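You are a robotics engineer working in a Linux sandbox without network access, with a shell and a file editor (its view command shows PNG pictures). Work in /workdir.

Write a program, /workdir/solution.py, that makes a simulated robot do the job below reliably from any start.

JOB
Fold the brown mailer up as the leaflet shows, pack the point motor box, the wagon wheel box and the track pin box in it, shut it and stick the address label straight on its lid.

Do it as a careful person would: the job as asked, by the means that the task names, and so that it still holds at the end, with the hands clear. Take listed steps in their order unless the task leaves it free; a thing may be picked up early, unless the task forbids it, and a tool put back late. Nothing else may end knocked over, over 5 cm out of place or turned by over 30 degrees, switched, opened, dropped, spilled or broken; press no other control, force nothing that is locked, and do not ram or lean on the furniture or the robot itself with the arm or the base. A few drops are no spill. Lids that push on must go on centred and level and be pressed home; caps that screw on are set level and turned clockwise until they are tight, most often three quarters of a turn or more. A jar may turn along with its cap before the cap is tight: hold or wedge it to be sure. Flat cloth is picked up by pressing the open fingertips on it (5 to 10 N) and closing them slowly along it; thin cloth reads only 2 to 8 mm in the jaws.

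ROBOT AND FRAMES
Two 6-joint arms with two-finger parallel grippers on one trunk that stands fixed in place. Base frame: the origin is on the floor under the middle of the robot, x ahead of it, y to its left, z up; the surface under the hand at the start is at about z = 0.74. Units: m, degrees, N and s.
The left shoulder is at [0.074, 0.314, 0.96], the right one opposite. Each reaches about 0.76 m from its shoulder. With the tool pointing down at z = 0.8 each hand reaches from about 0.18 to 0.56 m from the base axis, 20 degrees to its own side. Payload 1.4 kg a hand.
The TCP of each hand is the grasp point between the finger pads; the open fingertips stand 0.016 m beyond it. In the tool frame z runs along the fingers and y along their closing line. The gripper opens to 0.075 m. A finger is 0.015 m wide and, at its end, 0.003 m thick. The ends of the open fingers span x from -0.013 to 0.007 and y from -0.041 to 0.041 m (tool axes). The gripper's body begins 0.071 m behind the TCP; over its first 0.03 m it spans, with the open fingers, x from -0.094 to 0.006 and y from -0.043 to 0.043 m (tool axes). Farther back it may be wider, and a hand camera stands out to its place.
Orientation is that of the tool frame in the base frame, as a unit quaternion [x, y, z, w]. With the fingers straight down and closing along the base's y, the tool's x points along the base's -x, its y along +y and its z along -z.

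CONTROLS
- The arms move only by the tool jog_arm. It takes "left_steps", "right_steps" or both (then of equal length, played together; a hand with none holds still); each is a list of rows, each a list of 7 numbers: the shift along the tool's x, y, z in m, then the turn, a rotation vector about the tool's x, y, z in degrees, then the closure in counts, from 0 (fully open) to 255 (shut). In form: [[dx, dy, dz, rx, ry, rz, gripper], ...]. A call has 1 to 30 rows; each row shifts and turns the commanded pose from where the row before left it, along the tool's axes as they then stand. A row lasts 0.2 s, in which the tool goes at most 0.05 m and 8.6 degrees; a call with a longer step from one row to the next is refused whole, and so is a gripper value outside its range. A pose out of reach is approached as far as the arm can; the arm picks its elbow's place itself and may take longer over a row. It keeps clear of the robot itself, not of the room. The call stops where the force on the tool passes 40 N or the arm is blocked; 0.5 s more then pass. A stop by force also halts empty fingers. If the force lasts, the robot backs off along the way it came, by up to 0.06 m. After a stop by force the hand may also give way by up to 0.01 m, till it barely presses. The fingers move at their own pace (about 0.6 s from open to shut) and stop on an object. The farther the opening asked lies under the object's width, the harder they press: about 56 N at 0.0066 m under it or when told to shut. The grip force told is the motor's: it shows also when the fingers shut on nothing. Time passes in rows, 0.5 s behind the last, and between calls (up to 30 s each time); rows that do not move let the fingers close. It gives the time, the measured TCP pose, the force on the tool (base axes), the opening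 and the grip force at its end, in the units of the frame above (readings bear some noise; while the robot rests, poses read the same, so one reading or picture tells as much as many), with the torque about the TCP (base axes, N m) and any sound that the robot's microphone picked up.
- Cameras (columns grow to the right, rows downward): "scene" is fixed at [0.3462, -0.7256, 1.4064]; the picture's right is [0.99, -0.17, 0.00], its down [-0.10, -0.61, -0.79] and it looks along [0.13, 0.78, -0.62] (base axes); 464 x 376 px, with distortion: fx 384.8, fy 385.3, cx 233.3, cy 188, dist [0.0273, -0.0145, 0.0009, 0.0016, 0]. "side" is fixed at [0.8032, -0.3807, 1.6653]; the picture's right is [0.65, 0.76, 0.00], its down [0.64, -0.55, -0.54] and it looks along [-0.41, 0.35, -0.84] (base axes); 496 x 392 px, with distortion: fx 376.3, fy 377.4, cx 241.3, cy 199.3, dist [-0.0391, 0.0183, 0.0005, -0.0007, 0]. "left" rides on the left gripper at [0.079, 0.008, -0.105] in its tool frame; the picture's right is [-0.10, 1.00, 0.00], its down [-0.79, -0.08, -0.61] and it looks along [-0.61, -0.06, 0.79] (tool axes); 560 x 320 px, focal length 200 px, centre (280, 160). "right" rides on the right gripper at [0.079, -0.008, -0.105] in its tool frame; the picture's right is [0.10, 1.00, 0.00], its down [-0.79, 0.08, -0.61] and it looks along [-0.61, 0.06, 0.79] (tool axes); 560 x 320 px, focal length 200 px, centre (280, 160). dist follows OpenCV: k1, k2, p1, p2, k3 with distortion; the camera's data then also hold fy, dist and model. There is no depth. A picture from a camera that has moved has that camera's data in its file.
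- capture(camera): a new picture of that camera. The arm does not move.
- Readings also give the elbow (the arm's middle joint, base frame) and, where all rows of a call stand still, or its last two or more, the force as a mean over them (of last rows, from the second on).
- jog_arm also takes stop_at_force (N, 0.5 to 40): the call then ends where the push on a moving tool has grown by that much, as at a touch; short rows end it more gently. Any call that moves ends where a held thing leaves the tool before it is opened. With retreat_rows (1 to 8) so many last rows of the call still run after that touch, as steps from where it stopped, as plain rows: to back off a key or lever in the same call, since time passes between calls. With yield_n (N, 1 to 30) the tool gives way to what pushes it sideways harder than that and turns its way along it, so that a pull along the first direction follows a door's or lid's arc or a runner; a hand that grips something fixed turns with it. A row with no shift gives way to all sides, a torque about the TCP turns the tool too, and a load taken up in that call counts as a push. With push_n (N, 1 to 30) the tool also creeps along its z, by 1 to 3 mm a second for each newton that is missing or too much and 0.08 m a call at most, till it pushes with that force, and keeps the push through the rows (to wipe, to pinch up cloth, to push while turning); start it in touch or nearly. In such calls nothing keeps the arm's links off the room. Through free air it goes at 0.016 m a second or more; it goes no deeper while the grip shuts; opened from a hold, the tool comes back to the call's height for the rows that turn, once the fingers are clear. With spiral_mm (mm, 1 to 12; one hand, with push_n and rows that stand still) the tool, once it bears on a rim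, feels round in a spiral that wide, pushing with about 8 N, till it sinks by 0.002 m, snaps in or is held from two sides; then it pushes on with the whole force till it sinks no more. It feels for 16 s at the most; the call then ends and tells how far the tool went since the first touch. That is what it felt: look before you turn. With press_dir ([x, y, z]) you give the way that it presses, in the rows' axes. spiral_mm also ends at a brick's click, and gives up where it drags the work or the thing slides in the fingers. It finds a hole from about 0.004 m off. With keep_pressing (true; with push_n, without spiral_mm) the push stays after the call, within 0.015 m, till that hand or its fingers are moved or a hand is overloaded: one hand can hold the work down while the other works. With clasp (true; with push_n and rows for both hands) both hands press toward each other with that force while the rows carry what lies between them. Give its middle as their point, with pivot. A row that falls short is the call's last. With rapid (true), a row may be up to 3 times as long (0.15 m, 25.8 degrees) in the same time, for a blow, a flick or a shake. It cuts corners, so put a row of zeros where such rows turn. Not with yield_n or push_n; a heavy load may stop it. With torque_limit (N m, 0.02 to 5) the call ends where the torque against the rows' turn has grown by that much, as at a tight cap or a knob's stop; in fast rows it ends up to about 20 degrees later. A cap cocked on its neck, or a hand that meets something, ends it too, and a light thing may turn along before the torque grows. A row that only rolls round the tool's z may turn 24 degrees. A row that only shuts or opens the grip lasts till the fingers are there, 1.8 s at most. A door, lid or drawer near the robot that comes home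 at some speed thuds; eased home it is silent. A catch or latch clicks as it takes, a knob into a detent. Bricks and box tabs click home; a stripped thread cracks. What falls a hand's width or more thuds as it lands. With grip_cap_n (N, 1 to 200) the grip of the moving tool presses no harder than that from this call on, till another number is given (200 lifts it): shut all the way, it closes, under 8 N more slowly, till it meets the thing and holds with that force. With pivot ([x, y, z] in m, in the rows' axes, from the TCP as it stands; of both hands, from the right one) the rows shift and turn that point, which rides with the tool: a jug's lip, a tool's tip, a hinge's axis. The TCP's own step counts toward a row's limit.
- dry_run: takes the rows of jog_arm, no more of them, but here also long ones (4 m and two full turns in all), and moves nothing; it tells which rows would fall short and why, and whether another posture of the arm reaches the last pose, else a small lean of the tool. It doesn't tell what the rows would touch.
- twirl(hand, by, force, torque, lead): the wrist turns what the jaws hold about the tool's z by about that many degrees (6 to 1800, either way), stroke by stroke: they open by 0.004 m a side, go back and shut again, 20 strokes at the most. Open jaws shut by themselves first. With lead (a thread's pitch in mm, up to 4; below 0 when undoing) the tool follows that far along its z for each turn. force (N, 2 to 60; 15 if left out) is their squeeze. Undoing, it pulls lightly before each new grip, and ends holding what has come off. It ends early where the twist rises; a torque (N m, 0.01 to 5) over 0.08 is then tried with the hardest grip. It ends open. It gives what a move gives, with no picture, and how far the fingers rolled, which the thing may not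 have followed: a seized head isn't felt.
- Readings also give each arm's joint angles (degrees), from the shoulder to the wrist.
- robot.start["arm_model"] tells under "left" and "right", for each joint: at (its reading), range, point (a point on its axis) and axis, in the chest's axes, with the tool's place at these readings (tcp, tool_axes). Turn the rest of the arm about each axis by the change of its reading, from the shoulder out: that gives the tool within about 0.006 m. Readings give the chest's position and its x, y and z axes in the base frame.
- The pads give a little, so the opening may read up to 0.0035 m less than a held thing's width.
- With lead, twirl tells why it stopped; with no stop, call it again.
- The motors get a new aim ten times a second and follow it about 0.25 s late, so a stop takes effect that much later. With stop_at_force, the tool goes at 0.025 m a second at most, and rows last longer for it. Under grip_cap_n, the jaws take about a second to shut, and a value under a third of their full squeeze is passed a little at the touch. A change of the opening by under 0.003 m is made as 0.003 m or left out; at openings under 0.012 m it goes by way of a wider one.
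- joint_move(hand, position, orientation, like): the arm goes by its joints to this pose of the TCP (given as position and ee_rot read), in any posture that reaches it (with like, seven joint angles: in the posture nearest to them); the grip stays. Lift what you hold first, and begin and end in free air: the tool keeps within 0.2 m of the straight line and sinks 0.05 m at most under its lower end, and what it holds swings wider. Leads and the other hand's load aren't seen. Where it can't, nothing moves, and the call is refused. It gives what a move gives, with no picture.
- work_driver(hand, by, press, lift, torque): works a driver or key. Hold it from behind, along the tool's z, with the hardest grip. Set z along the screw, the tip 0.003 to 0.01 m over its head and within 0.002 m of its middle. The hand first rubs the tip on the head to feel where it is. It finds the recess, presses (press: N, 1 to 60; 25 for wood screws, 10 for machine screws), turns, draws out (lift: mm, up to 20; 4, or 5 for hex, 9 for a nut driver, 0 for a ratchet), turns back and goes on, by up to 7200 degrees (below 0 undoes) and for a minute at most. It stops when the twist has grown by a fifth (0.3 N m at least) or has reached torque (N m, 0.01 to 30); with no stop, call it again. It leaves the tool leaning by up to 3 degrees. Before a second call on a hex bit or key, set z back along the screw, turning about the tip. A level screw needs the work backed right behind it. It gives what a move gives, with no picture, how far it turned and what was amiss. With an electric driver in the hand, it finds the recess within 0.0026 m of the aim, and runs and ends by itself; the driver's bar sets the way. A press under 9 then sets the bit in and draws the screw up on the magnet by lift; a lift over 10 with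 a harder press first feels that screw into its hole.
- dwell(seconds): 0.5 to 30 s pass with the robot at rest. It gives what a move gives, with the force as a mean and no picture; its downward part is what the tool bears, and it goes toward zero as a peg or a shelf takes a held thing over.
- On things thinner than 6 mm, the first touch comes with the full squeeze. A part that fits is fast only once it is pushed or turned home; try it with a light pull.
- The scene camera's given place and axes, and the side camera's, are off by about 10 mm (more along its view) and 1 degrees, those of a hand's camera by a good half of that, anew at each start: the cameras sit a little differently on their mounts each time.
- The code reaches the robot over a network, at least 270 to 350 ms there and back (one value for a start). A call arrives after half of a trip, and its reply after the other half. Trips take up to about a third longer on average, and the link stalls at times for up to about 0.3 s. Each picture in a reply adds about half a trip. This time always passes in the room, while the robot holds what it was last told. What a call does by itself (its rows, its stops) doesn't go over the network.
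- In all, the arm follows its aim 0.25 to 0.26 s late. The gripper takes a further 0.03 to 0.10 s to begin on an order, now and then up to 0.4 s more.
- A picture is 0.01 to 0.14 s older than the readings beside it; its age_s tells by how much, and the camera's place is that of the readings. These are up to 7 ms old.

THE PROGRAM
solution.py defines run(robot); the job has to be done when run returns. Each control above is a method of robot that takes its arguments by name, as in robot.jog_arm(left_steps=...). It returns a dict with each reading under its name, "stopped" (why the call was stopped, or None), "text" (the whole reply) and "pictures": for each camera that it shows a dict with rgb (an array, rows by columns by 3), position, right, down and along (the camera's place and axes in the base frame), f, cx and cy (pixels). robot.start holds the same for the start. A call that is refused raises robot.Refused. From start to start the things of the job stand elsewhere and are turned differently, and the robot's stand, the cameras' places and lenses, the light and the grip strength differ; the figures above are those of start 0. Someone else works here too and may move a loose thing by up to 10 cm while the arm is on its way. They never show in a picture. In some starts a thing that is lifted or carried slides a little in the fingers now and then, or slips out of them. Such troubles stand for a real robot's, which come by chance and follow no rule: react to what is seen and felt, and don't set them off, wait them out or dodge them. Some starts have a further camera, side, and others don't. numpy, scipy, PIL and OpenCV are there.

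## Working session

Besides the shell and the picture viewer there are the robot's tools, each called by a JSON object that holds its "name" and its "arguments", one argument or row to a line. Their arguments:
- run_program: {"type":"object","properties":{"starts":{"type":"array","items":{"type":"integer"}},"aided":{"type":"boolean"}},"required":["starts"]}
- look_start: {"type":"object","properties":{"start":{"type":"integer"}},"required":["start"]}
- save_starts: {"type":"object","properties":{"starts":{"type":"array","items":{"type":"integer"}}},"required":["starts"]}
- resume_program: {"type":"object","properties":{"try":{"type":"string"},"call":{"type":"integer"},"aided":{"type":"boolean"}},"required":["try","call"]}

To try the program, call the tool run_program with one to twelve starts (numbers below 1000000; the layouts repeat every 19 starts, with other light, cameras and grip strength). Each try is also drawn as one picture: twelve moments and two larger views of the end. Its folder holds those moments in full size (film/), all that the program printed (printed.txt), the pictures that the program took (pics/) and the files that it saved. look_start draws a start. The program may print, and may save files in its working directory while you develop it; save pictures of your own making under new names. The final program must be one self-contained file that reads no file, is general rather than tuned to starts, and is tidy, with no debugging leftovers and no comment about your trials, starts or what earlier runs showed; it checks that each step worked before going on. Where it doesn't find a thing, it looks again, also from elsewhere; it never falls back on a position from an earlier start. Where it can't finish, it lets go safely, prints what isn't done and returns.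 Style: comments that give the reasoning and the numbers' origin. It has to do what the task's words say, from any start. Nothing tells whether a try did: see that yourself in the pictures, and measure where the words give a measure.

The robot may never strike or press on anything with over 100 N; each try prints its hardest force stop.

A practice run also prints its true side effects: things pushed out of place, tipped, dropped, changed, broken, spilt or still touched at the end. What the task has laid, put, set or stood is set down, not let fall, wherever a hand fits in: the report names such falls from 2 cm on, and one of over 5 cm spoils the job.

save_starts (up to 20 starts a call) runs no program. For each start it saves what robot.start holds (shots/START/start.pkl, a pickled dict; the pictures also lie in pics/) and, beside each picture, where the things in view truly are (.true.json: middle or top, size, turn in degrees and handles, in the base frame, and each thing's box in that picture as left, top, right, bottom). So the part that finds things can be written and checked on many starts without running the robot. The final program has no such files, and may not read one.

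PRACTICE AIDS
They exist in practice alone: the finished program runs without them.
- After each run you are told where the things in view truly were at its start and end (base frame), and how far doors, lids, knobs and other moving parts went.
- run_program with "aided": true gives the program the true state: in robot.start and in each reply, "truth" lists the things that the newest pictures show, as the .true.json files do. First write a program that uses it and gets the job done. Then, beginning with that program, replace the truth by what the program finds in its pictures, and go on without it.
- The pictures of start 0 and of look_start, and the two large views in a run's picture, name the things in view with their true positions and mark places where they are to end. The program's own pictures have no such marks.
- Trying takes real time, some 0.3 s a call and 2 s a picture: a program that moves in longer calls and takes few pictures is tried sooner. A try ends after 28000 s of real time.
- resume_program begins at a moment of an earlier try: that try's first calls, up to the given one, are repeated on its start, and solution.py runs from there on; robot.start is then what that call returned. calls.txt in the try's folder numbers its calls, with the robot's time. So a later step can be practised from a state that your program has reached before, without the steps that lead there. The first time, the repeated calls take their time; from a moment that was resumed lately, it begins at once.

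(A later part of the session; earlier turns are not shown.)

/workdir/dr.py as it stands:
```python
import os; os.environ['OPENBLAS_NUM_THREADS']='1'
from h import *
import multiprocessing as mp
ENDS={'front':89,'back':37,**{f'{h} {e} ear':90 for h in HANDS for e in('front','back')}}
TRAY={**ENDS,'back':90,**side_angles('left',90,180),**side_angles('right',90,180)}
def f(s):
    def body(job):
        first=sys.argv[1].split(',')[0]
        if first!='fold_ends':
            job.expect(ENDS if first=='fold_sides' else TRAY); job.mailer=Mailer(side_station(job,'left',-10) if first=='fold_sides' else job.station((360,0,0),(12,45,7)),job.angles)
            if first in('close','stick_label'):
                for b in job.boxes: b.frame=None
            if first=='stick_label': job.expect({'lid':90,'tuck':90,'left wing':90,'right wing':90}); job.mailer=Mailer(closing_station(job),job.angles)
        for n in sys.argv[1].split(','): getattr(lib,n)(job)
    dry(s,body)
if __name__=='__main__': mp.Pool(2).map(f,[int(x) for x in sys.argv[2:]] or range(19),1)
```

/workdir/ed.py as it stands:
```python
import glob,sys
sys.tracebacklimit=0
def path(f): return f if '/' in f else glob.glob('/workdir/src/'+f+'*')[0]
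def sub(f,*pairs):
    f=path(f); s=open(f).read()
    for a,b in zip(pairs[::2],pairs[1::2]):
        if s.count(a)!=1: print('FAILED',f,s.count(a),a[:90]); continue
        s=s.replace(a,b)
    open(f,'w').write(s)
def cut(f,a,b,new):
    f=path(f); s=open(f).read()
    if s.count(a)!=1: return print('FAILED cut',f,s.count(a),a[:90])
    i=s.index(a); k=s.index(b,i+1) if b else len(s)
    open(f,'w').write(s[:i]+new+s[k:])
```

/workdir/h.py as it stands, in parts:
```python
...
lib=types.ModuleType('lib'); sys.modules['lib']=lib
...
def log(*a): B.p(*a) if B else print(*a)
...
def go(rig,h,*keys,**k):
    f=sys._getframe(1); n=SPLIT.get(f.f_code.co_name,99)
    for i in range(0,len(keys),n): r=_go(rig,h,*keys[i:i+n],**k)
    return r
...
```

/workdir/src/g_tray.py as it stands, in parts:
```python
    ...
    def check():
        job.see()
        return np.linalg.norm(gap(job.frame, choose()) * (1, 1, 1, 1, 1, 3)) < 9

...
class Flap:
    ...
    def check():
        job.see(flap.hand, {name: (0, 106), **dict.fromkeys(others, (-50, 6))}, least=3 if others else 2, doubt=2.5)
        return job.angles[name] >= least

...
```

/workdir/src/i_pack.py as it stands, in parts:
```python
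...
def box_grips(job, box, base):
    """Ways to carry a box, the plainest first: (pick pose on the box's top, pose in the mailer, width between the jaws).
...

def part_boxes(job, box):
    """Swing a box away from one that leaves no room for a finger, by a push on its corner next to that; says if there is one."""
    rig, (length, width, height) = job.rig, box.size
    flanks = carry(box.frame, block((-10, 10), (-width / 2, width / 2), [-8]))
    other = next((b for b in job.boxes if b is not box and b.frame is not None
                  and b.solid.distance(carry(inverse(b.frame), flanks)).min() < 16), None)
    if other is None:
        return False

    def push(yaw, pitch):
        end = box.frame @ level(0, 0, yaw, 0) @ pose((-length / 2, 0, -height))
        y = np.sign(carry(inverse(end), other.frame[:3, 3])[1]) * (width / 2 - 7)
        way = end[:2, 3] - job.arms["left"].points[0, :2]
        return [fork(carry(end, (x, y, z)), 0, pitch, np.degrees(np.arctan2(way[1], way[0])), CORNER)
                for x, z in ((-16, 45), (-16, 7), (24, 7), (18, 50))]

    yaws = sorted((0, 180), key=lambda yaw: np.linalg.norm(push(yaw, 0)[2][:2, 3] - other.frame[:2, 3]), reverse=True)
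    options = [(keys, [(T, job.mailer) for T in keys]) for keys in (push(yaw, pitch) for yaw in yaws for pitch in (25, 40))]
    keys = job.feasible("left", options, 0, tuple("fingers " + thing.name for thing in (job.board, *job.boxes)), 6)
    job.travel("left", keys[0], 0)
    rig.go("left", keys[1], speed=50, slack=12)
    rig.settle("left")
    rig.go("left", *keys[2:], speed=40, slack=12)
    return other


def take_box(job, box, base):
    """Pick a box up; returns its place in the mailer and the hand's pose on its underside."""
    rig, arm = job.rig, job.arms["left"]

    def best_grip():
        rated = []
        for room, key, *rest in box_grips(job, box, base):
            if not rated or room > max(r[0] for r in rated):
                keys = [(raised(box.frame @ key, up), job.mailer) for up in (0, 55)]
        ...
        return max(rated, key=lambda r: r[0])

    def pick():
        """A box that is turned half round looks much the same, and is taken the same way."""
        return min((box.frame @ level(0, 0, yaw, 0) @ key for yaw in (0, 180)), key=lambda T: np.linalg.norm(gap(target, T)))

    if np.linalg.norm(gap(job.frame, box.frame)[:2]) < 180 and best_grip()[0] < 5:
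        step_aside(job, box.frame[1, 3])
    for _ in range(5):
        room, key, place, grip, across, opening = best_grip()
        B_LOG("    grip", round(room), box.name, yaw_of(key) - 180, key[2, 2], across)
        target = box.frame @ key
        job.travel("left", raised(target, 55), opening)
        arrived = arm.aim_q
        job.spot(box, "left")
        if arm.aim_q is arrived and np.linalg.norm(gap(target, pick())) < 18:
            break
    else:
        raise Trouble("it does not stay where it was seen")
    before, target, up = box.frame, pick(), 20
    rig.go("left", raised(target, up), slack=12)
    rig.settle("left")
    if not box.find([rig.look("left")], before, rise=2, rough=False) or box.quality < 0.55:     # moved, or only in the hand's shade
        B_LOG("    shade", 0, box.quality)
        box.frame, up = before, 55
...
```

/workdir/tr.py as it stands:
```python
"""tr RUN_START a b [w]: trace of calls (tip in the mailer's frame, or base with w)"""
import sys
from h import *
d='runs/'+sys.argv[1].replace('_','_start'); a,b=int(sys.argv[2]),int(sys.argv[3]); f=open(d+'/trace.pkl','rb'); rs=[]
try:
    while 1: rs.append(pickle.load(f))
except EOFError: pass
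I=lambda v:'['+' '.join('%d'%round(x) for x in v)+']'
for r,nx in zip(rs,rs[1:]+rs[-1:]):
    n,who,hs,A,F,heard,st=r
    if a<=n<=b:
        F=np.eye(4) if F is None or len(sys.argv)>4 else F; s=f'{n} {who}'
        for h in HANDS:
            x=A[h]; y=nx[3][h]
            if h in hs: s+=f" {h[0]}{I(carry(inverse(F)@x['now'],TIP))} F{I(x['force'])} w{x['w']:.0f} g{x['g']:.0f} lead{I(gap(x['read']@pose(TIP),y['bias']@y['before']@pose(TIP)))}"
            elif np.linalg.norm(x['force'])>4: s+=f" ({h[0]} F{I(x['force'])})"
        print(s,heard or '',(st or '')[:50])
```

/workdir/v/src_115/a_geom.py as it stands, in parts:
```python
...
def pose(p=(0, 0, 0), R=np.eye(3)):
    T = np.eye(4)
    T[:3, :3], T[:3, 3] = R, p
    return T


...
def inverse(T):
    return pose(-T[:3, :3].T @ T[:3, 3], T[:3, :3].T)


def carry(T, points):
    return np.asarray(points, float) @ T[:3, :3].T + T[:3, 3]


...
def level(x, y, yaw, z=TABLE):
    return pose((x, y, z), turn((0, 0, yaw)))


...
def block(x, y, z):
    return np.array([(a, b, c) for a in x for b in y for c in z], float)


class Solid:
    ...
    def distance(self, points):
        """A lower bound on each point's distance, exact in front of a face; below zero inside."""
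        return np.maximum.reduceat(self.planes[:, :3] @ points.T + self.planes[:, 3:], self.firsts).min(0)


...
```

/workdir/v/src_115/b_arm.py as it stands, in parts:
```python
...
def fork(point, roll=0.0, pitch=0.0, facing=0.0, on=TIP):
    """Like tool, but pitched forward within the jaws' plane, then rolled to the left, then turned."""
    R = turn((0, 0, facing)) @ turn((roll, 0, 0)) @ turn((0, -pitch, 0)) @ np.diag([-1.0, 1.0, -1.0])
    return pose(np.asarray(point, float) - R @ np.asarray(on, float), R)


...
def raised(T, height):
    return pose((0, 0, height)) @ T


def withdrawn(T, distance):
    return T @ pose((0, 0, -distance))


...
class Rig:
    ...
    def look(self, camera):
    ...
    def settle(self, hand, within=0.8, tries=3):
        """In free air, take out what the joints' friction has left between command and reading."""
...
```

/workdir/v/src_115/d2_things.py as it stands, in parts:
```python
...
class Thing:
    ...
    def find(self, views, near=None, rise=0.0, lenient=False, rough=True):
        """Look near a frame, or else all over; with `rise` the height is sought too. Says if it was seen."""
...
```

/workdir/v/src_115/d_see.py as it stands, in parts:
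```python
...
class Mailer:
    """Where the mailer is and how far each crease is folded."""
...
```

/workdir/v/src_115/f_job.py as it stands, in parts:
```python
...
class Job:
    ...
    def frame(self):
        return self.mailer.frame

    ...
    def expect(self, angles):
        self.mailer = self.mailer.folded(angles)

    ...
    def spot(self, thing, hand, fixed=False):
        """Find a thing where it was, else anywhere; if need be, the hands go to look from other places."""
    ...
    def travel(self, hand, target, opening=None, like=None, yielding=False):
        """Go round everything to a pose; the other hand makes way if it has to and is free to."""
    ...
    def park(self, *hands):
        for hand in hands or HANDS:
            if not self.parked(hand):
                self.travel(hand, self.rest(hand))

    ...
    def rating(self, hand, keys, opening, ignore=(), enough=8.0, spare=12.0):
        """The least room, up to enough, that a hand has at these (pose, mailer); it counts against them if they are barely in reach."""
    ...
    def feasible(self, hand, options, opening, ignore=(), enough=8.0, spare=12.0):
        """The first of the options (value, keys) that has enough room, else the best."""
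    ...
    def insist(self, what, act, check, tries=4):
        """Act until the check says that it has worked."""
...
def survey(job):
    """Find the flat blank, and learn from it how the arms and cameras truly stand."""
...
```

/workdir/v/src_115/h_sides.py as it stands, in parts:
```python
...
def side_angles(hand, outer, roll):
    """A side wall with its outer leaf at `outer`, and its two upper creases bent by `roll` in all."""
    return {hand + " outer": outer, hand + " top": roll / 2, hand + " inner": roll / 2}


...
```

```bash
cd /workdir && cat > e1.py <<'EOF'
from ed import *
cut('i_pack','def part_boxes(','def take_box(','''def neighbour(job, box):
    """Another box that has come to lie too close beside this one for a finger, or None."""
    flanks = carry(box.frame, block((-10, 10), (-box.size[1] / 2, box.size[1] / 2), [-8]))
    others = [other for other in job.boxes if other is not box and other.frame is not None]
    return next((other for other in others if other.solid.distance(carry(inverse(other.frame), flanks)).min() < 16), None)


def swing_away(job, box, other):
    """Push a box's end at the corner that is next to the other box; 24 mm turn it some 25 degrees away."""
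    rig, (length, width, height) = job.rig, box.size

    def push(yaw, pitch):
        end = box.frame @ level(0, 0, yaw, 0) @ pose((-length / 2, 0, -height))
        y = np.sign(carry(inverse(end), other.frame[:3, 3])[1]) * (width / 2 - 7)
        x_out, y_out = end[:2, 3] - job.arms["left"].points[0, :2]
        return [fork(carry(end, (x, y, z)), 0, pitch, np.degrees(np.arctan2(y_out, x_out)), CORNER)
                for x, z in ((-16, 45), (-16, 7), (24, 7), (18, 55))]

    # Better from the end that makes it stand out farther beyond the other.
    ends = (0, 180) if carry(inverse(box.frame), other.frame[:3, 3])[0] < 0 else (180, 0)
    options = [(keys, [(T, job.mailer) for T in keys]) for keys in (push(yaw, pitch) for yaw in ends for pitch in (25, 40))]
    keys = job.feasible("left", options, 0, tuple("fingers " + thing.name for thing in (job.board, *job.boxes)), 6)
    job.travel("left", keys[0], 0)
    rig.go("left", keys[1], speed=50, slack=12)
    rig.settle("left")
    rig.go("left", *keys[2:], speed=40, slack=12)
    rig.go("left", (raised(withdrawn(keys[-1], 25), 10), OPEN), slack=40)
    views = [rig.look("left")]
    for thing in (box, other):
        thing.find(views, thing.frame)


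''')
sub('i_pack','''    for _ in range(5):
        room, key, place''','''    for _ in range(7):
        room, key, place''','''        if arm.aim_q is arrived and np.linalg.norm(gap(target, pick())) < 18:
''','''        if neighbour(job, box) and best_grip()[0] < 1:
            swing_away(job, box, neighbour(job, box))
        elif arm.aim_q is arrived and np.linalg.norm(gap(target, pick())) < 18:
''')
EOF
python3 e1.py; cat > body2.txt <<'EOF'
survey(job)
job.expect({'front':89,**{f'{h} {e} ear':90 for h in HANDS for e in('front','back')},'back':90,**side_angles('left',90,180),**side_angles('right',90,180)})
job.mailer=Mailer(level(452,-40,0),job.angles); H.lib.step_aside=lambda *a:None
rig=job.rig; i=int(job.boxes[0].frame[0,3]*7)%3; box=job.boxes[i>0]; near=job.boxes[(1,0,2)[i]]; log('MODE',i)
for b in (near,box):
    r=max(box_grips(job,b,2),key=lambda r:min(r[0],job.rating('left',[(raised(b.frame@r[1],55),job.mailer)],60,(),6))); job.travel('left',raised(b.frame@r[1],55),OPEN); job.spot(b,'left')
k=np.sign(carry(inverse(box.frame),near.frame[:3,3])[1]); g=abs(carry(inverse(box.frame),near.frame[:3,3])[1])-(box.size[1]+near.size[1])/2
w=box.frame[:2,3]-job.arms['left'].points[0,:2]; P=lambda y,z:fork(carry(box.frame,(0,k*(y-box.size[1]/2),z-box.size[2])),0,25,np.degrees(np.arctan2(w[1],w[0])),CORNER)
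job.travel('left',P(-16,45),0); rig.go('left',P(-16,7),P(g-4,7),P(g-12,60),speed=40,slack=20); job.park('left'); job.spot(box,'left',fixed=True)
H.check(job,'pushed')
def act(): take_box(job,box,2); log('TAKEN',job.arms['left'].opening); done.append(1)
done=[]; job.insist('taking',act,lambda:done)
EOF
./mk "$(cat body2.txt)"; python3 dr.py pack 0 3 7 2>&1 | cut -c1-250
```

```text
0 motor(452,-10,0) wheel(452,-10,0) pin(452,-10,0) | 
3 motor(452,-10,0) wheel(452,-10,0) pin(452,-10,0) | 
7 motor(452,-10,0) wheel(452,-10,0) pin(452,-10,0) | 
```

{"name": "run_program", "arguments": {
  "starts": [152,154,159,161,162,167],
  "aided": true
}}

```text
start 152: the program ran to its end; ended at 123 s after 73 calls; force stops 0; side effects: parcel wheels is still touched; picture: runs/116_start152/film.png
truly, at the start (base frame, m): brown mailer middle [0.381, -0.015, 0.741], turned -90.0 degrees; point motor box middle [0.573, 0.392, 0.754], turned -5.0 degrees; brown mailer inside top [0.385, -0.015, 0.743], turned -90.0 degrees; wagon wheel box middle [0.565, 0.311, 0.754], turned -5.0 degrees; track pin box middle [0.557, 0.229, 0.754], turned -5.0 degrees; address label middle [0.507, -0.368, 0.815], turned -97.0 degrees; brown mailer right front ear middle [0.291, -0.131, 0.741], turned to -0.0 degrees (shut 90.0, open 0.0); brown mailer right outer wall middle [0.382, -0.145, 0.741], turned to -0.0 degrees (shut 90.0, open 0.0); brown mailer front wall middle [0.288, -0.016, 0.741], turned to 0.0 degrees (shut 90.0, open 0.0); brown mailer right wall top middle [0.383, -0.185, 0.741], turned to 0.0 degrees (shut 90.0, open 0.0); brown mailer right inner wall middle [0.383, -0.225, 0.741], turned to 0.0 degrees (shut 90.0, open 0.0); brown mailer right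 back ear middle [0.474, -0.13, 0.741], turned to 0.0 degrees (shut 90.0, open 0.0); brown mailer back wall middle [0.474, -0.015, 0.741], turned to -0.0 degrees (shut 90.0, open 0.0); brown mailer left front ear middle [0.289, 0.099, 0.741], turned to -0.0 degrees (shut 90.0, open 0.0); brown mailer left outer wall middle [0.38, 0.115, 0.741], turned to -0.0 degrees (shut 90.0, open 0.0); brown mailer right lid wing middle [0.566, -0.123, 0.741], turned to 0.0 degrees (shut 90.0, open 0.0)
truly, at the end (base frame, m): brown mailer middle [0.381, -0.015, 0.741], turned -90.0 degrees; point motor box middle [0.572, 0.396, 0.754], turned -5.0 degrees; brown mailer inside top [0.385, -0.015, 0.743], turned -90.0 degrees; wagon wheel box middle [0.549, 0.335, 0.754], turned 23.0 degrees; track pin box middle [0.557, 0.229, 0.754], turned -5.0 degrees; address label middle [0.507, -0.368, 0.815], turned -97.0 degrees; order board middle [0.565, 0.313, 0.743], turned -5.0 degrees; brown mailer left inner wall middle [0.379, 0.194, 0.741], turned to 0.0 degrees (shut 90.0, open 0.0); brown mailer left lid wing middle [0.564, 0.095, 0.741], turned to 0.0 degrees (shut 90.0, open 0.0); brown mailer left wall top middle [0.38, 0.154, 0.741], turned to 0.0 degrees (shut 90.0, open 0.0); brown mailer left back ear middle [0.472, 0.1, 0.741], turned to 0.0 degrees (shut 90.0, open 0.0); brown mailer left outer wall middle [0.38, 0.115, 0.741], turned to -0.0 degrees (shut 90.0, open 0.0); brown mailer left front ear middle [0.289, 0.099, 0.741], turned to -0.0 degrees (shut 90.0, open 0.0); brown mailer lid middle [0.566, -0.014, 0.741], turned to -0.0 degrees (shut 90.0, open 0.0); brown mailer back wall middle [0.474, -0.015, 0.741], turned to -0.0 degrees (shut 90.0, open 0.0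); brown mailer tuck flap middle [0.653, -0.013, 0.741], turned to -0.0 degrees (shut 90.0, open 0.0)
truly, parts that move: brown mailer right front ear turns from 90 (shut) to 0 (open) degrees: -0 at the start, -0 to -0 on the way, -0 at the end; brown mailer right outer wall turns from 90 (shut) to 0 (open) degrees: -0 at the start, -0 to -0 on the way, -0 at the end; brown mailer front wall turns from 90 (shut) to 0 (open) degrees: 0 at the start, 0 to 0 on the way, 0 at the end; brown mailer right wall top turns from 90 (shut) to 0 (open) degrees: 0 at the start, 0 to 0 on the way, 0 at the end; brown mailer right inner wall turns from 90 (shut) to 0 (open) degrees: 0 at the start, 0 to 0 on the way, 0 at the end; brown mailer right back ear turns from 90 (shut) to 0 (open) degrees: 0 at the start, 0 to 0 on the way, 0 at the end; brown mailer back wall turns from 90 (shut) to 0 (open) degrees: -0 at the start, -0 to -0 on the way, -0 at the end; brown mailer left front ear turns from 90 (shut) to 0 (open) degrees: -0 at the start, -0 to -0 on the way, -0 at the end

start 154: the program ran to its end; ended at 174 s after 99 calls; force stops 1, the hardest at 43 N; side effects: parcel wheels is still touched; picture: runs/116_start154/film.png
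truly, at the start (base frame, m): brown mailer middle [0.381, -0.021, 0.741], turned -90.0 degrees; point motor box middle [0.488, 0.444, 0.754], turned -35.0 degrees; brown mailer inside top [0.385, -0.021, 0.743], turned -90.0 degrees; wagon wheel box middle [0.441, 0.376, 0.754], turned -35.0 degrees; track pin box middle [0.394, 0.309, 0.754], turned -35.0 degrees; address label middle [0.452, -0.401, 0.815], turned -81.0 degrees; brown mailer left inner wall middle [0.381, 0.188, 0.741], turned to 0.0 degrees (shut 90.0, open 0.0); brown mailer left wall top middle [0.381, 0.149, 0.741], turned to 0.0 degrees (shut 90.0, open 0.0); brown mailer left outer wall middle [0.381, 0.109, 0.741], turned to -0.0 degrees (shut 90.0, open 0.0); brown mailer left front ear middle [0.289, 0.094, 0.741], turned to -0.0 degrees (shut 90.0, open 0.0); label feeder middle [0.494, -0.394, 0.777], turned -81.0 degrees; brown mailer left back ear middle [0.473, 0.094, 0.741], turned to 0.0 degrees (shut 90.0, open 0.0); order board middle [0.442, 0.378, 0.743], turned -35.0 degrees; brown mailer right inner wall middle [0.381, -0.23, 0.741], turned to 0.0 degrees (shut 90.0, open 0.0); brown mailer front wall middle [0.288, -0.021, 0.741], turned to 0.0 degrees (shut 90.0, open 0.0); brown mailer right wall top middle [0.381, -0.191, 0.741], turned to 0.0 degrees (shut 90.0, open 0.0)
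truly, at the end (base frame, m): brown mailer middle [0.381, -0.021, 0.741], turned -90.0 degrees; point motor box middle [0.483, 0.463, 0.754], turned -46.0 degrees; brown mailer inside top [0.385, -0.021, 0.743], turned -90.0 degrees; wagon wheel box middle [0.398, 0.379, 0.754], turned -70.0 degrees; track pin box middle [0.359, 0.341, 0.754], turned -55.0 degrees; address label middle [0.452, -0.401, 0.815], turned -81.0 degrees; order board middle [0.425, 0.408, 0.743], turned -47.0 degrees; brown mailer left inner wall middle [0.381, 0.188, 0.741], turned to 0.0 degrees (shut 90.0, open 0.0); brown mailer left wall top middle [0.381, 0.149, 0.741], turned to 0.0 degrees (shut 90.0, open 0.0); label feeder middle [0.494, -0.394, 0.777], turned -81.0 degrees; brown mailer right inner wall middle [0.381, -0.23, 0.741], turned to 0.0 degrees (shut 90.0, open 0.0); brown mailer left outer wall middle [0.381, 0.109, 0.741], turned to -0.0 degrees (shut 90.0, open 0.0); brown mailer right wall top middle [0.381, -0.191, 0.741], turned to 0.0 degrees (shut 90.0, open 0.0); brown mailer left back ear middle [0.473, 0.094, 0.741], turned to 0.0 degrees (shut 90.0, open 0.0); brown mailer left front ear middle [0.289, 0.094, 0.741], turned to -0.0 degrees (shut 90.0, open 0.0); brown mailer right outer wall middle [0.381, -0.151, 0.741], turned to -0.0 degrees (shut 90.0, open 0.0)
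truly, parts that move: brown mailer left inner wall turns from 90 (shut) to 0 (open) degrees: 0 at the start, 0 to 0 on the way, 0 at the end; brown mailer left wall top turns from 90 (shut) to 0 (open) degrees: 0 at the start, 0 to 0 on the way, 0 at the end; brown mailer left outer wall turns from 90 (shut) to 0 (open) degrees: -0 at the start, -0 to -0 on the way, -0 at the end; brown mailer left front ear turns from 90 (shut) to 0 (open) degrees: -0 at the start, -0 to -0 on the way, -0 at the end; brown mailer left back ear turns from 90 (shut) to 0 (open) degrees: 0 at the start, 0 to 0 on the way, 0 at the end; brown mailer right inner wall turns from 90 (shut) to 0 (open) degrees: 0 at the start, 0 to 0 on the way, 0 at the end; brown mailer front wall turns from 90 (shut) to 0 (open) degrees: 0 at the start, 0 to 0 on the way, 0 at the end; brown mailer right wall top turns from 90 (shut) to 0 (open) degrees: 0 at the start, 0 to 0 on the way, 0 at the end

start 159: the program ran to its end; ended at 124 s after 65 calls; force stops 0; side effects: parcel goods is still touched; parcel wheels is still touched; picture: runs/116_start159/film.png
truly, at the start (base frame, m): brown mailer middle [0.294, 0.077, 0.741], turned -78.0 degrees; point motor box middle [0.357, 0.486, 0.754], turned 73.0 degrees; brown mailer inside top [0.298, 0.078, 0.743], turned -78.0 degrees; wagon wheel box middle [0.435, 0.462, 0.754], turned 73.0 degrees; track pin box middle [0.513, 0.438, 0.754], turned 73.0 degrees; address label middle [0.438, -0.267, 0.815], turned -120.0 degrees; brown mailer front wall middle [0.203, 0.058, 0.741], turned to 0.0 degrees (shut 90.0, open 0.0); brown mailer right front ear middle [0.228, -0.055, 0.741], turned to -0.0 degrees (shut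 90.0, open 0.0); brown mailer right outer wall middle [0.321, -0.05, 0.741], turned to -0.0 degrees (shut 90.0, open 0.0); brown mailer right wall top middle [0.329, -0.089, 0.741], turned to 0.0 degrees (shut 90.0, open 0.0); brown mailer back wall middle [0.385, 0.097, 0.741], turned to -0.0 degrees (shut 90.0, open 0.0); brown mailer right back ear middle [0.407, -0.016, 0.741], turned to 0.0 degrees (shut 90.0, open 0.0); brown mailer right inner wall middle [0.337, -0.127, 0.741], turned to 0.0 degrees (shut 90.0, open 0.0); brown mailer left front ear middle [0.18, 0.171, 0.741], turned to -0.0 degrees (shut 90.0, open 0.0); brown mailer left outer wall middle [0.267, 0.204, 0.741], turned to -0.0 degrees (shut 90.0, open 0.0); brown mailer left back ear middle [0.359, 0.209, 0.741], turned to 0.0 degrees (shut 90.0, open 0.0)
truly, at the end (base frame, m): brown mailer middle [0.294, 0.077, 0.741], turned -78.0 degrees; point motor box middle [0.358, 0.487, 0.754], turned 73.0 degrees; brown mailer inside top [0.298, 0.078, 0.743], turned -78.0 degrees; wagon wheel box middle [0.42, 0.495, 0.754], turned 57.0 degrees; track pin box middle [0.514, 0.438, 0.754], turned 73.0 degrees; address label middle [0.438, -0.267, 0.815], turned -120.0 degrees; order board middle [0.434, 0.463, 0.743], turned 73.0 degrees; brown mailer left lid wing middle [0.451, 0.222, 0.741], turned to 0.0 degrees (shut 90.0, open 0.0); brown mailer left inner wall middle [0.25, 0.282, 0.741], turned to 0.0 degrees (shut 90.0, open 0.0); brown mailer left back ear middle [0.359, 0.209, 0.741], turned to 0.0 degrees (shut 90.0, open 0.0); brown mailer left wall top middle [0.258, 0.243, 0.741], turned to 0.0 degrees (shut 90.0, open 0.0); brown mailer left outer wall middle [0.267, 0.204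, 0.741], turned to -0.0 degrees (shut 90.0, open 0.0); brown mailer tuck flap middle [0.56, 0.134, 0.741], turned to -0.0 degrees (shut 90.0, open 0.0); brown mailer lid middle [0.474, 0.116, 0.741], turned to -0.0 degrees (shut 90.0, open 0.0); brown mailer back wall middle [0.385, 0.097, 0.741], turned to -0.0 degrees (shut 90.0, open 0.0); label feeder middle [0.475, -0.289, 0.777], turned -120.0 degrees
truly, parts that move: brown mailer front wall turns from 90 (shut) to 0 (open) degrees: 0 at the start, 0 to 0 on the way, 0 at the end; brown mailer right front ear turns from 90 (shut) to 0 (open) degrees: -0 at the start, -0 to -0 on the way, -0 at the end; brown mailer right outer wall turns from 90 (shut) to 0 (open) degrees: -0 at the start, -0 to -0 on the way, -0 at the end; brown mailer right wall top turns from 90 (shut) to 0 (open) degrees: 0 at the start, 0 to 0 on the way, 0 at the end; brown mailer back wall turns from 90 (shut) to 0 (open) degrees: -0 at the start, -0 to -0 on the way, -0 at the end; brown mailer right back ear turns from 90 (shut) to 0 (open) degrees: 0 at the start, 0 to 0 on the way, 0 at the end; brown mailer right inner wall turns from 90 (shut) to 0 (open) degrees: 0 at the start, 0 to 0 on the way, 0 at the end; brown mailer left front ear turns from 90 (shut) to 0 (open) degrees: -0 at the start, -0 to -0 on the way, -0 at the end

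start 161: the program ran to its end; ended at 133 s after 76 calls; force stops 0; side effects: parcel wheels is still touched; picture: runs/116_start161/film.png
truly, at the start (base frame, m): brown mailer middle [0.331, -0.071, 0.741], turned -98.0 degrees; point motor box middle [0.609, 0.331, 0.754], turned -46.0 degrees; brown mailer inside top [0.335, -0.072, 0.743], turned -98.0 degrees; wagon wheel box middle [0.55, 0.273, 0.754], turned -46.0 degrees; track pin box middle [0.492, 0.216, 0.754], turned -46.0 degrees; address label middle [0.418, -0.453, 0.815], turned -86.0 degrees; brown mailer front wall middle [0.239, -0.059, 0.741], turned to 0.0 degrees (shut 90.0, open 0.0); brown mailer right front ear middle [0.225, -0.173, 0.741], turned to -0.0 degrees (shut 90.0, open 0.0); brown mailer left front ear middle [0.256, 0.055, 0.741], turned to -0.0 degrees (shut 90.0, open 0.0); brown mailer right outer wall middle [0.314, -0.2, 0.741], turned to -0.0 degrees (shut 90.0, open 0.0); brown mailer left outer wall middle [0.348, 0.058, 0.741], turned to -0.0 degrees (shut 90.0, open 0.0); brown mailer back wall middle [0.424, -0.084, 0.741], turned to -0.0 degrees (shut 90.0, open 0.0); brown mailer right wall top middle [0.309, -0.24, 0.741], turned to 0.0 degrees (shut 90.0, open 0.0); brown mailer left wall top middle [0.354, 0.097, 0.741], turned to 0.0 degrees (shut 90.0, open 0.0); brown mailer right back ear middle [0.407, -0.198, 0.741], turned to 0.0 degrees (shut 90.0, open 0.0); brown mailer left back ear middle [0.437, 0.031, 0.741], turned to 0.0 degrees (shut 90.0, open 0.0)
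truly, at the end (base frame, m): brown mailer middle [0.331, -0.071, 0.741], turned -98.0 degrees; point motor box middle [0.619, 0.353, 0.754], turned -47.0 degrees; brown mailer inside top [0.335, -0.072, 0.743], turned -98.0 degrees; wagon wheel box middle [0.563, 0.314, 0.754], turned -1.0 degrees; track pin box middle [0.495, 0.215, 0.754], turned -45.0 degrees; address label middle [0.418, -0.453, 0.815], turned -86.0 degrees; order board middle [0.555, 0.274, 0.743], turned -45.0 degrees; brown mailer right inner wall middle [0.304, -0.279, 0.741], turned to 0.0 degrees (shut 90.0, open 0.0); label feeder middle [0.461, -0.45, 0.777], turned -86.0 degrees; brown mailer left inner wall middle [0.359, 0.136, 0.741], turned to 0.0 degrees (shut 90.0, open 0.0); brown mailer right wall top middle [0.309, -0.24, 0.741], turned to 0.0 degrees (shut 90.0, open 0.0); brown mailer right outer wall middle [0.314, -0.2, 0.741], turned to -0.0 degrees (shut 90.0, open 0.0); brown mailer left wall top middle [0.354, 0.097, 0.741], turned to 0.0 degrees (shut 90.0, open 0.0); brown mailer left lid wing middle [0.528, 0.013, 0.741], turned to 0.0 degrees (shut 90.0, open 0.0); brown mailer left back ear middle [0.437, 0.031, 0.741], turned to 0.0 degrees (shut 90.0, open 0.0); brown mailer right back ear middle [0.407, -0.198, 0.741], turned to 0.0 degrees (shut 90.0, open 0.0)
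truly, parts that move: brown mailer front wall turns from 90 (shut) to 0 (open) degrees: 0 at the start, 0 to 0 on the way, 0 at the end; brown mailer right front ear turns from 90 (shut) to 0 (open) degrees: -0 at the start, -0 to -0 on the way, -0 at the end; brown mailer left front ear turns from 90 (shut) to 0 (open) degrees: -0 at the start, -0 to -0 on the way, -0 at the end; brown mailer right outer wall turns from 90 (shut) to 0 (open) degrees: -0 at the start, -0 to -0 on the way, -0 at the end; brown mailer left outer wall turns from 90 (shut) to 0 (open) degrees: -0 at the start, -0 to -0 on the way, -0 at the end; brown mailer back wall turns from 90 (shut) to 0 (open) degrees: -0 at the start, -0 to -0 on the way, -0 at the end; brown mailer right wall top turns from 90 (shut) to 0 (open) degrees: 0 at the start, 0 to 0 on the way, 0 at the end; brown mailer left wall top turns from 90 (shut) to 0 (open) degrees: 0 at the start, 0 to 0 on the way, 0 at the end

start 162: the program ran to its end; ended at 199 s after 121 calls; force stops 0; side effects: parcel motor is still touched; picture: runs/116_start162/film.png
truly, at the start (base frame, m): brown mailer middle [0.404, -0.066, 0.741], turned -109.0 degrees; point motor box middle [0.59, 0.319, 0.754], turned 55.0 degrees; brown mailer inside top [0.408, -0.067, 0.743], turned -109.0 degrees; wagon wheel box middle [0.657, 0.271, 0.754], turned 55.0 degrees; track pin box middle [0.723, 0.224, 0.754], turned 55.0 degrees; address label middle [0.527, -0.417, 0.815], turned -69.0 degrees; brown mailer right front ear middle [0.28, -0.146, 0.741], turned to -0.0 degrees (shut 90.0, open 0.0); brown mailer right outer wall middle [0.362, -0.189, 0.741], turned to -0.0 degrees (shut 90.0, open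 0.0); brown mailer front wall middle [0.316, -0.036, 0.741], turned to 0.0 degrees (shut 90.0, open 0.0); brown mailer right wall top middle [0.35, -0.227, 0.741], turned to 0.0 degrees (shut 90.0, open 0.0); brown mailer right inner wall middle [0.337, -0.264, 0.741], turned to 0.0 degrees (shut 90.0, open 0.0); brown mailer right back ear middle [0.454, -0.205, 0.741], turned to 0.0 degrees (shut 90.0, open 0.0); brown mailer back wall middle [0.492, -0.096, 0.741], turned to -0.0 degrees (shut 90.0, open 0.0); brown mailer left front ear middle [0.355, 0.072, 0.741], turned to -0.0 degrees (shut 90.0, open 0.0); brown mailer left outer wall middle [0.446, 0.057, 0.741], turned to -0.0 degrees (shut 90.0, open 0.0); brown mailer right lid wing middle [0.543, -0.229, 0.741], turned to 0.0 degrees (shut 90.0, open 0.0)
truly, at the end (base frame, m): brown mailer middle [0.404, -0.066, 0.741], turned -109.0 degrees; point motor box middle [0.607, 0.27, 0.756], turned 21.0 degrees; brown mailer inside top [0.408, -0.067, 0.743], turned -109.0 degrees; wagon wheel box middle [0.674, 0.249, 0.754], turned 52.0 degrees; track pin box middle [0.725, 0.224, 0.754], turned 55.0 degrees; address label middle [0.527, -0.417, 0.815], turned -69.0 degrees; order board middle [0.656, 0.272, 0.743], turned 55.0 degrees; brown mailer left inner wall middle [0.471, 0.132, 0.741], turned to 0.0 degrees (shut 90.0, open 0.0); brown mailer left wall top middle [0.459, 0.095, 0.741], turned to 0.0 degrees (shut 90.0, open 0.0); brown mailer left outer wall middle [0.446, 0.057, 0.741], turned to -0.0 degrees (shut 90.0, open 0.0); brown mailer left back ear middle [0.528, 0.013, 0.741], turned to 0.0 degrees (shut 90.0, open 0.0); brown mailer left lid wing middle [0.613, -0.022, 0.741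], turned to 0.0 degrees (shut 90.0, open 0.0); brown mailer left front ear middle [0.355, 0.072, 0.741], turned to -0.0 degrees (shut 90.0, open 0.0); brown mailer back wall middle [0.492, -0.096, 0.741], turned to -0.0 degrees (shut 90.0, open 0.0); brown mailer right inner wall middle [0.337, -0.264, 0.741], turned to 0.0 degrees (shut 90.0, open 0.0); brown mailer lid middle [0.579, -0.125, 0.741], turned to -0.0 degrees (shut 90.0, open 0.0)
truly, parts that move: brown mailer right front ear turns from 90 (shut) to 0 (open) degrees: -0 at the start, -0 to -0 on the way, -0 at the end; brown mailer right outer wall turns from 90 (shut) to 0 (open) degrees: -0 at the start, -0 to -0 on the way, -0 at the end; brown mailer front wall turns from 90 (shut) to 0 (open) degrees: 0 at the start, 0 to 0 on the way, 0 at the end; brown mailer right wall top turns from 90 (shut) to 0 (open) degrees: 0 at the start, 0 to 0 on the way, 0 at the end; brown mailer right inner wall turns from 90 (shut) to 0 (open) degrees: 0 at the start, 0 to 0 on the way, 0 at the end; brown mailer right back ear turns from 90 (shut) to 0 (open) degrees: 0 at the start, 0 to 0 on the way, 0 at the end; brown mailer back wall turns from 90 (shut) to 0 (open) degrees: -0 at the start, -0 to -0 on the way, -0 at the end; brown mailer left front ear turns from 90 (shut) to 0 (open) degrees: -0 at the start, -0 to -0 on the way, -0 at the end

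start 167: the program ran to its end; ended at 76 s after 42 calls; force stops 0; side effects: none; picture: runs/116_start167/film.png
truly, at the start (base frame, m): brown mailer middle [0.261, -0.016, 0.741], turned -83.0 degrees; point motor box middle [0.244, 0.361, 0.754], turned 97.0 degrees; brown mailer inside top [0.265, -0.015, 0.743], turned -83.0 degrees; wagon wheel box middle [0.325, 0.37, 0.754], turned 97.0 degrees; track pin box middle [0.407, 0.38, 0.754], turned 97.0 degrees; address label middle [0.364, -0.367, 0.815], turned -69.0 degrees; order board middle [0.323, 0.37, 0.743], turned 97.0 degrees; brown mailer back wall middle [0.353, -0.004, 0.741], turned to -0.0 degrees (shut 90.0, open 0.0); brown mailer front wall middle [0.169, -0.027, 0.741], turned to 0.0 degrees (shut 90.0, open 0.0); brown mailer right outer wall middle [0.277, -0.145, 0.741], turned to -0.0 degrees (shut 90.0, open 0.0); brown mailer left outer wall middle [0.245, 0.113, 0.741], turned to -0.0 degrees (shut 90.0, open 0.0); brown mailer right back ear middle [0.366, -0.119, 0.741], turned to 0.0 degrees (shut 90.0, open 0.0); brown mailer left back ear middle [0.337, 0.11, 0.741], turned to 0.0 degrees (shut 90.0, open 0.0); brown mailer right front ear middle [0.184, -0.141, 0.741], turned to -0.0 degrees (shut 90.0, open 0.0); brown mailer left front ear middle [0.156, 0.087, 0.741], turned to -0.0 degrees (shut 90.0, open 0.0); brown mailer right wall top middle [0.282, -0.184, 0.741], turned to 0.0 degrees (shut 90.0, open 0.0)
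truly, at the end (base frame, m): brown mailer middle [0.261, -0.016, 0.741], turned -83.0 degrees; point motor box middle [0.244, 0.361, 0.754], turned 97.0 degrees; brown mailer inside top [0.265, -0.015, 0.743], turned -83.0 degrees; wagon wheel box middle [0.325, 0.37, 0.754], turned 97.0 degrees; track pin box middle [0.407, 0.38, 0.754], turned 97.0 degrees; address label middle [0.364, -0.367, 0.815], turned -69.0 degrees; order board middle [0.323, 0.37, 0.743], turned 97.0 degrees; brown mailer left inner wall middle [0.235, 0.192, 0.741], turned to 0.0 degrees (shut 90.0, open 0.0); brown mailer left wall top middle [0.24, 0.153, 0.741], turned to 0.0 degrees (shut 90.0, open 0.0); brown mailer left outer wall middle [0.245, 0.113, 0.741], turned to -0.0 degrees (shut 90.0, open 0.0); brown mailer left back ear middle [0.337, 0.11, 0.741], turned to 0.0 degrees (shut 90.0, open 0.0); brown mailer left front ear middle [0.156, 0.087, 0.741], turned to -0.0 degrees (shut 90.0, open 0.0); brown mailer left lid wing middle [0.43, 0.115, 0.741], turned to 0.0 degrees (shut 90.0, open 0.0); label feeder middle [0.404, -0.351, 0.777], turned -69.0 degrees; brown mailer right inner wall middle [0.286, -0.223, 0.741], turned to 0.0 degrees (shut 90.0, open 0.0); brown mailer back wall middle [0.353, -0.004, 0.741], turned to -0.0 degrees (shut 90.0, open 0.0)
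truly, parts that move: brown mailer back wall turns from 90 (shut) to 0 (open) degrees: -0 at the start, -0 to -0 on the way, -0 at the end; brown mailer front wall turns from 90 (shut) to 0 (open) degrees: 0 at the start, 0 to 0 on the way, 0 at the end; brown mailer right outer wall turns from 90 (shut) to 0 (open) degrees: -0 at the start, -0 to -0 on the way, -0 at the end; brown mailer left outer wall turns from 90 (shut) to 0 (open) degrees: -0 at the start, -0 to -0 on the way, -0 at the end; brown mailer right back ear turns from 90 (shut) to 0 (open) degrees: 0 at the start, 0 to 0 on the way, 0 at the end; brown mailer left back ear turns from 90 (shut) to 0 (open) degrees: 0 at the start, 0 to 0 on the way, 0 at the end; brown mailer right front ear turns from 90 (shut) to 0 (open) degrees: -0 at the start, -0 to -0 on the way, -0 at the end; brown mailer left front ear turns from 90 (shut) to 0 (open) degrees: -0 at the start, -0 to -0 on the way, -0 at the end
```

```bash
cd /workdir && for s in 152 154 159 161 162 167; do echo == $s; sed -n '/CHECK cal/,$p' runs/116_start$s/log.txt | cut -c1-170 | tail -22; done; python3 tr.py 116_154 52 99 w | cut -c1-120
```

```text
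== 152
CHECK cal 39 62s cpu9 [382. -14.] 0
MODE 1
CHECK pushed 52 79s cpu12 [452. -40.] 0
    grip -6 wagon wheel box -346.0 -0.9 45
    grip 5 wagon wheel box -334.0 -0.8 45
TAKEN 47.9
== 154
CHECK cal 39 60s cpu6 [384. -23.] 0
MODE 2
CHECK pushed 48 75s cpu9 [452. -40.] 0
    grip -2 wagon wheel box -334.0 -0.7 45
   STOP 52 stopped in row 4 (left hand): the force on the tool passed its limit at 43 N (the readings are from after the 
  !! taking: the move was stopped: stopped in row 4 (left hand): the force on the tool passed its limit at 43 N (the readings are from after the stop); the commanded pose
    grip -1 wagon wheel box -334.0 -0.7 45
  !! taking: the left hand has shut to 0 mm, not on what it should hold
    grip 5 wagon wheel box -334.0 -0.7 45
    grip -2 wagon wheel box -206.0 -0.8 45
      bear 0 5 [ 0.3 -0.4  5.1] 760.9
   touch left -9.4 [ 0. -0.  5.]
TAKEN 47.9
== 159
CHECK cal 35 51s cpu6 [295.  76.] 12
MODE 1
CHECK pushed 44 65s cpu9 [452. -40.] 0
    grip -5 wagon wheel box -154.0 -0.7 45
    grip 6 wagon wheel box -26.0 -0.7 45
    shade 0 0.5
TAKEN 47.3
== 161
CHECK cal 35 52s cpu6 [333. -75.] -7
MODE 1
CHECK pushed 44 67s cpu9 [452. -40.] 0
    grip -7 wagon wheel box -26.0 -0.9 45
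    grip 4 wagon wheel box -334.0 -0.8 45
      bear 0 5 [-0.7  1.   6.2] 761.5
  !! taking: the left hand has shut to 49 mm, not on what it should hold
    grip 3 wagon wheel box -334.0 -0.8 45
TAKEN 47.9
== 162
CHECK cal 43 62s cpu7 [405. -67.] -18
MODE 0
CHECK pushed 52 77s cpu10 [452. -40.] 0
    grip -7 point motor box 0.0 -0.9 50
    grip 6 point motor box -26.0 -0.9 50
  !! taking: the left hand has shut to 56 mm, not on what it should hold
    grip 6 point motor box -26.0 -0.9 50
  !! taking: the left hand has shut to 56 mm, not on what it should hold
    grip 6 point motor box -14.0 -0.9 50
  !! taking: the left hand has shut to 55 mm, not on what it should hold
    grip 6 point motor box 0.0 -0.9 50
TAKEN 49.7
== 167
CHECK cal 35 50s cpu6 [261. -13.] 7
MODE 0
   NOTE 40 left hand out of reach, approa row 13 (row 13: the arm would meet the robot's body; short by 0.027 m and 0.0 de
   NOTE 41 left hand out of reach, approa row 1 (row 1: the arm would meet the robot's body; short by 0.027 m and 0.0 degr
   NOTE 42 left hand out of reach, approa row 1 (row 1: the arm would meet the robot's body; short by 0.031 m and 0.0 degr
Traceback (most recent call last):
  File "/workdir/h.py", line 74, in runner
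    for tag in body(job) or (): check(job,tag)
               ~~~~^^^^^
  File "solution.py", line 15, in body0
    job.travel('left',P(-16,45),0); rig.go('left',P(-16,7),P(g-4,7),P(g-12,60),speed=40,slack=20); job.park('left'); job.spot(box,'left',fixed=True)
    ~~~~~~~~~~^^^^^^^^^^^^^^^^^^^^
  File "/workdir/src/f_job.py", line 141, in travel
    raise Trouble(f"the {hand} hand finds no free way to {np.round(target[:3, 3])}")
lib.Trouble: the left hand finds no free way to [206. 362. 810.]

52 swing_away:61 take_box:98 l[389 359 758] F[0 0 1] w0 g0 lead[0 0 0 0 0 0]  stopped in row 4 (left hand): the force on
53 let_go:268 insist:289 l[389 358 758] F[0 1 2] w14 g0 lead[0 0 0 0 0 0]  
54 let_go:275 insist:289 l[387 357 800] F[0 0 -1] w14 g0 lead[2 1 2 0 0 0]  
55 travel:136 park:165 l[321 370 950] F[1 0 0] w14 g0 lead[-1 0 0 0 0 0]  
56 travel:136 take_box:94 l[457 334 798] F[-1 0 0] w75 g0 lead[2 1 1 0 0 1]  
58 take_box:104 body0:17 l[456 327 765] F[0 1 1] w75 g0 lead[5 1 2 0 -1 0]  
59 settle:386 take_box:105 l[460 327 767] F[0 0 -1] w75 g0 lead[6 1 2 0 -1 0]  
60 settle:386 take_box:105 l[462 327 767] F[0 0 1] w75 g0 lead[5 2 2 0 0 0]  
61 settle:386 take_box:105 l[462 328 768] F[-1 0 -1] w75 g0 lead[3 2 2 0 -1 0]  
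63 take_box:113 body0:17 l[471 335 752] F[0 -1 -1] w75 g0 lead[1 2 1 1 0 0]  
64 settle:386 take_box:114 l[469 335 751] F[2 0 0] w75 g0 lead[-1 2 0 1 0 0]  
65 settle:386 take_box:114 l[469 334 751] F[0 0 0] w75 g0 lead[-3 3 -1 1 1 0]  
66 settle:386 take_box:114 l[468 335 751] F[1 1 0] w75 g0 lead[-4 3 -2 1 1 0]  
67 touch:356 take_box:115 l[470 334 746] F[-1 -1 6] w75 g0 lead[-16 4 -13 1 4 0]  
68 take_box:116 body0:17 l[469 336 742] F[0 0 1] w75 g0 lead[-6 3 -3 1 1 0]  
69 grasp:389 pinch:393 l[468 337 742] F[1 0 1] w0 g42 lead[-5 2 -3 1 1 0]  
70 let_go:268 insist:289 l[468 338 742] F[-1 0 3] w14 g0 lead[-5 3 -4 1 2 0]  
71 let_go:275 insist:289 l[462 340 778] F[0 0 -1] w14 g0 lead[2 2 5 1 0 0]  
72 travel:136 park:165 l[319 369 948] F[1 0 -2] w14 g0 lead[1 1 2 0 -1 0]  
73 travel:136 take_box:94 l[464 332 798] F[0 -1 2] w75 g0 lead[3 3 1 0 -1 0]  
75 travel:136 swing_away:60 l[453 293 783] F[0 1 0] w0 g37 lead[1 3 -1 1 0 1]  
76 swing_away:61 take_box:98 l[451 294 746] F[-1 0 0] w0 g36 lead[3 2 -1 1 0 0]  
77 settle:386 swing_away:62 l[453 297 743] F[0 0 0] w0 g37 lead[4 2 0 0 -1 0]  
78 settle:386 swing_away:62 l[455 296 744] F[0 -1 0] w0 g38 lead[3 2 0 0 -1 0]  
79 settle:386 swing_away:62 l[454 296 744] F[1 0 0] w0 g37 lead[2 2 1 0 -1 0]  
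80 swing_away:63 take_box:98 l[430 320 791] F[0 0 -1] w0 g37 lead[2 2 2 0 0 0]  
81 swing_away:64 take_box:98 l[420 319 824] F[1 1 -1] w75 g0 lead[1 1 1 1 0 0]  
83 travel:136 take_box:94 l[395 376 794] F[-2 0 0] w75 g0 lead[1 2 2 1 0 0]  
85 take_box:104 body0:17 l[385 382 763] F[0 0 2] w75 g0 lead[2 3 1 1 0 0]  
86 settle:386 take_box:105 l[387 385 763] F[-1 0 0] w75 g0 lead[2 4 2 1 0 0]  
87 settle:386 take_box:105 l[386 386 763] F[0 -1 1] w75 g0 lead[2 3 3 1 -1 0]  
88 settle:386 take_box:105 l[386 385 764] F[0 0 0] w75 g0 lead[3 3 4 1 -1 0]  
90 take_box:113 body0:17 l[389 397 748] F[1 0 0] w75 g0 lead[3 3 2 1 -1 0]  
91 settle:386 take_box:114 l[389 398 748] F[-1 -1 2] w75 g0 lead[5 3 2 0 -1 0]  
92 settle:386 take_box:114 l[389 398 747] F[-2 0 4] w75 g0 lead[6 3 1 0 -1 0]  
93 settle:386 take_box:114 l[389 398 747] F[-1 -2 5] w75 g0 lead[6 2 1 0 -2 0]  
94 touch:356 take_box:115 l[389 401 745] F[-1 -7 21] w75 g0 lead[6 -4 -10 -2 -2 1]  
95 bear:350 touch:357 l[389 401 746] F[2 -3 14] w75 g0 lead[6 -4 -7 -2 -2 1]  
96 bear:350 touch:357 l[390 401 747] F[0 -3 10] w75 g0 lead[5 -4 -4 -2 -2 1]  
97 bear:350 touch:357 l[390 401 747] F[0 0 5] w75 g0 lead[5 -4 -3 -2 -1 1]  
98 take_box:116 body0:17 l[392 398 739] F[0 -1 0] w75 g0 lead[4 -1 1 0 -1 1]  
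99 grasp:389 pinch:393 l[394 396 739] F[0 0 0] w48 g11 lead[2 1 1 0 0 0]  
```

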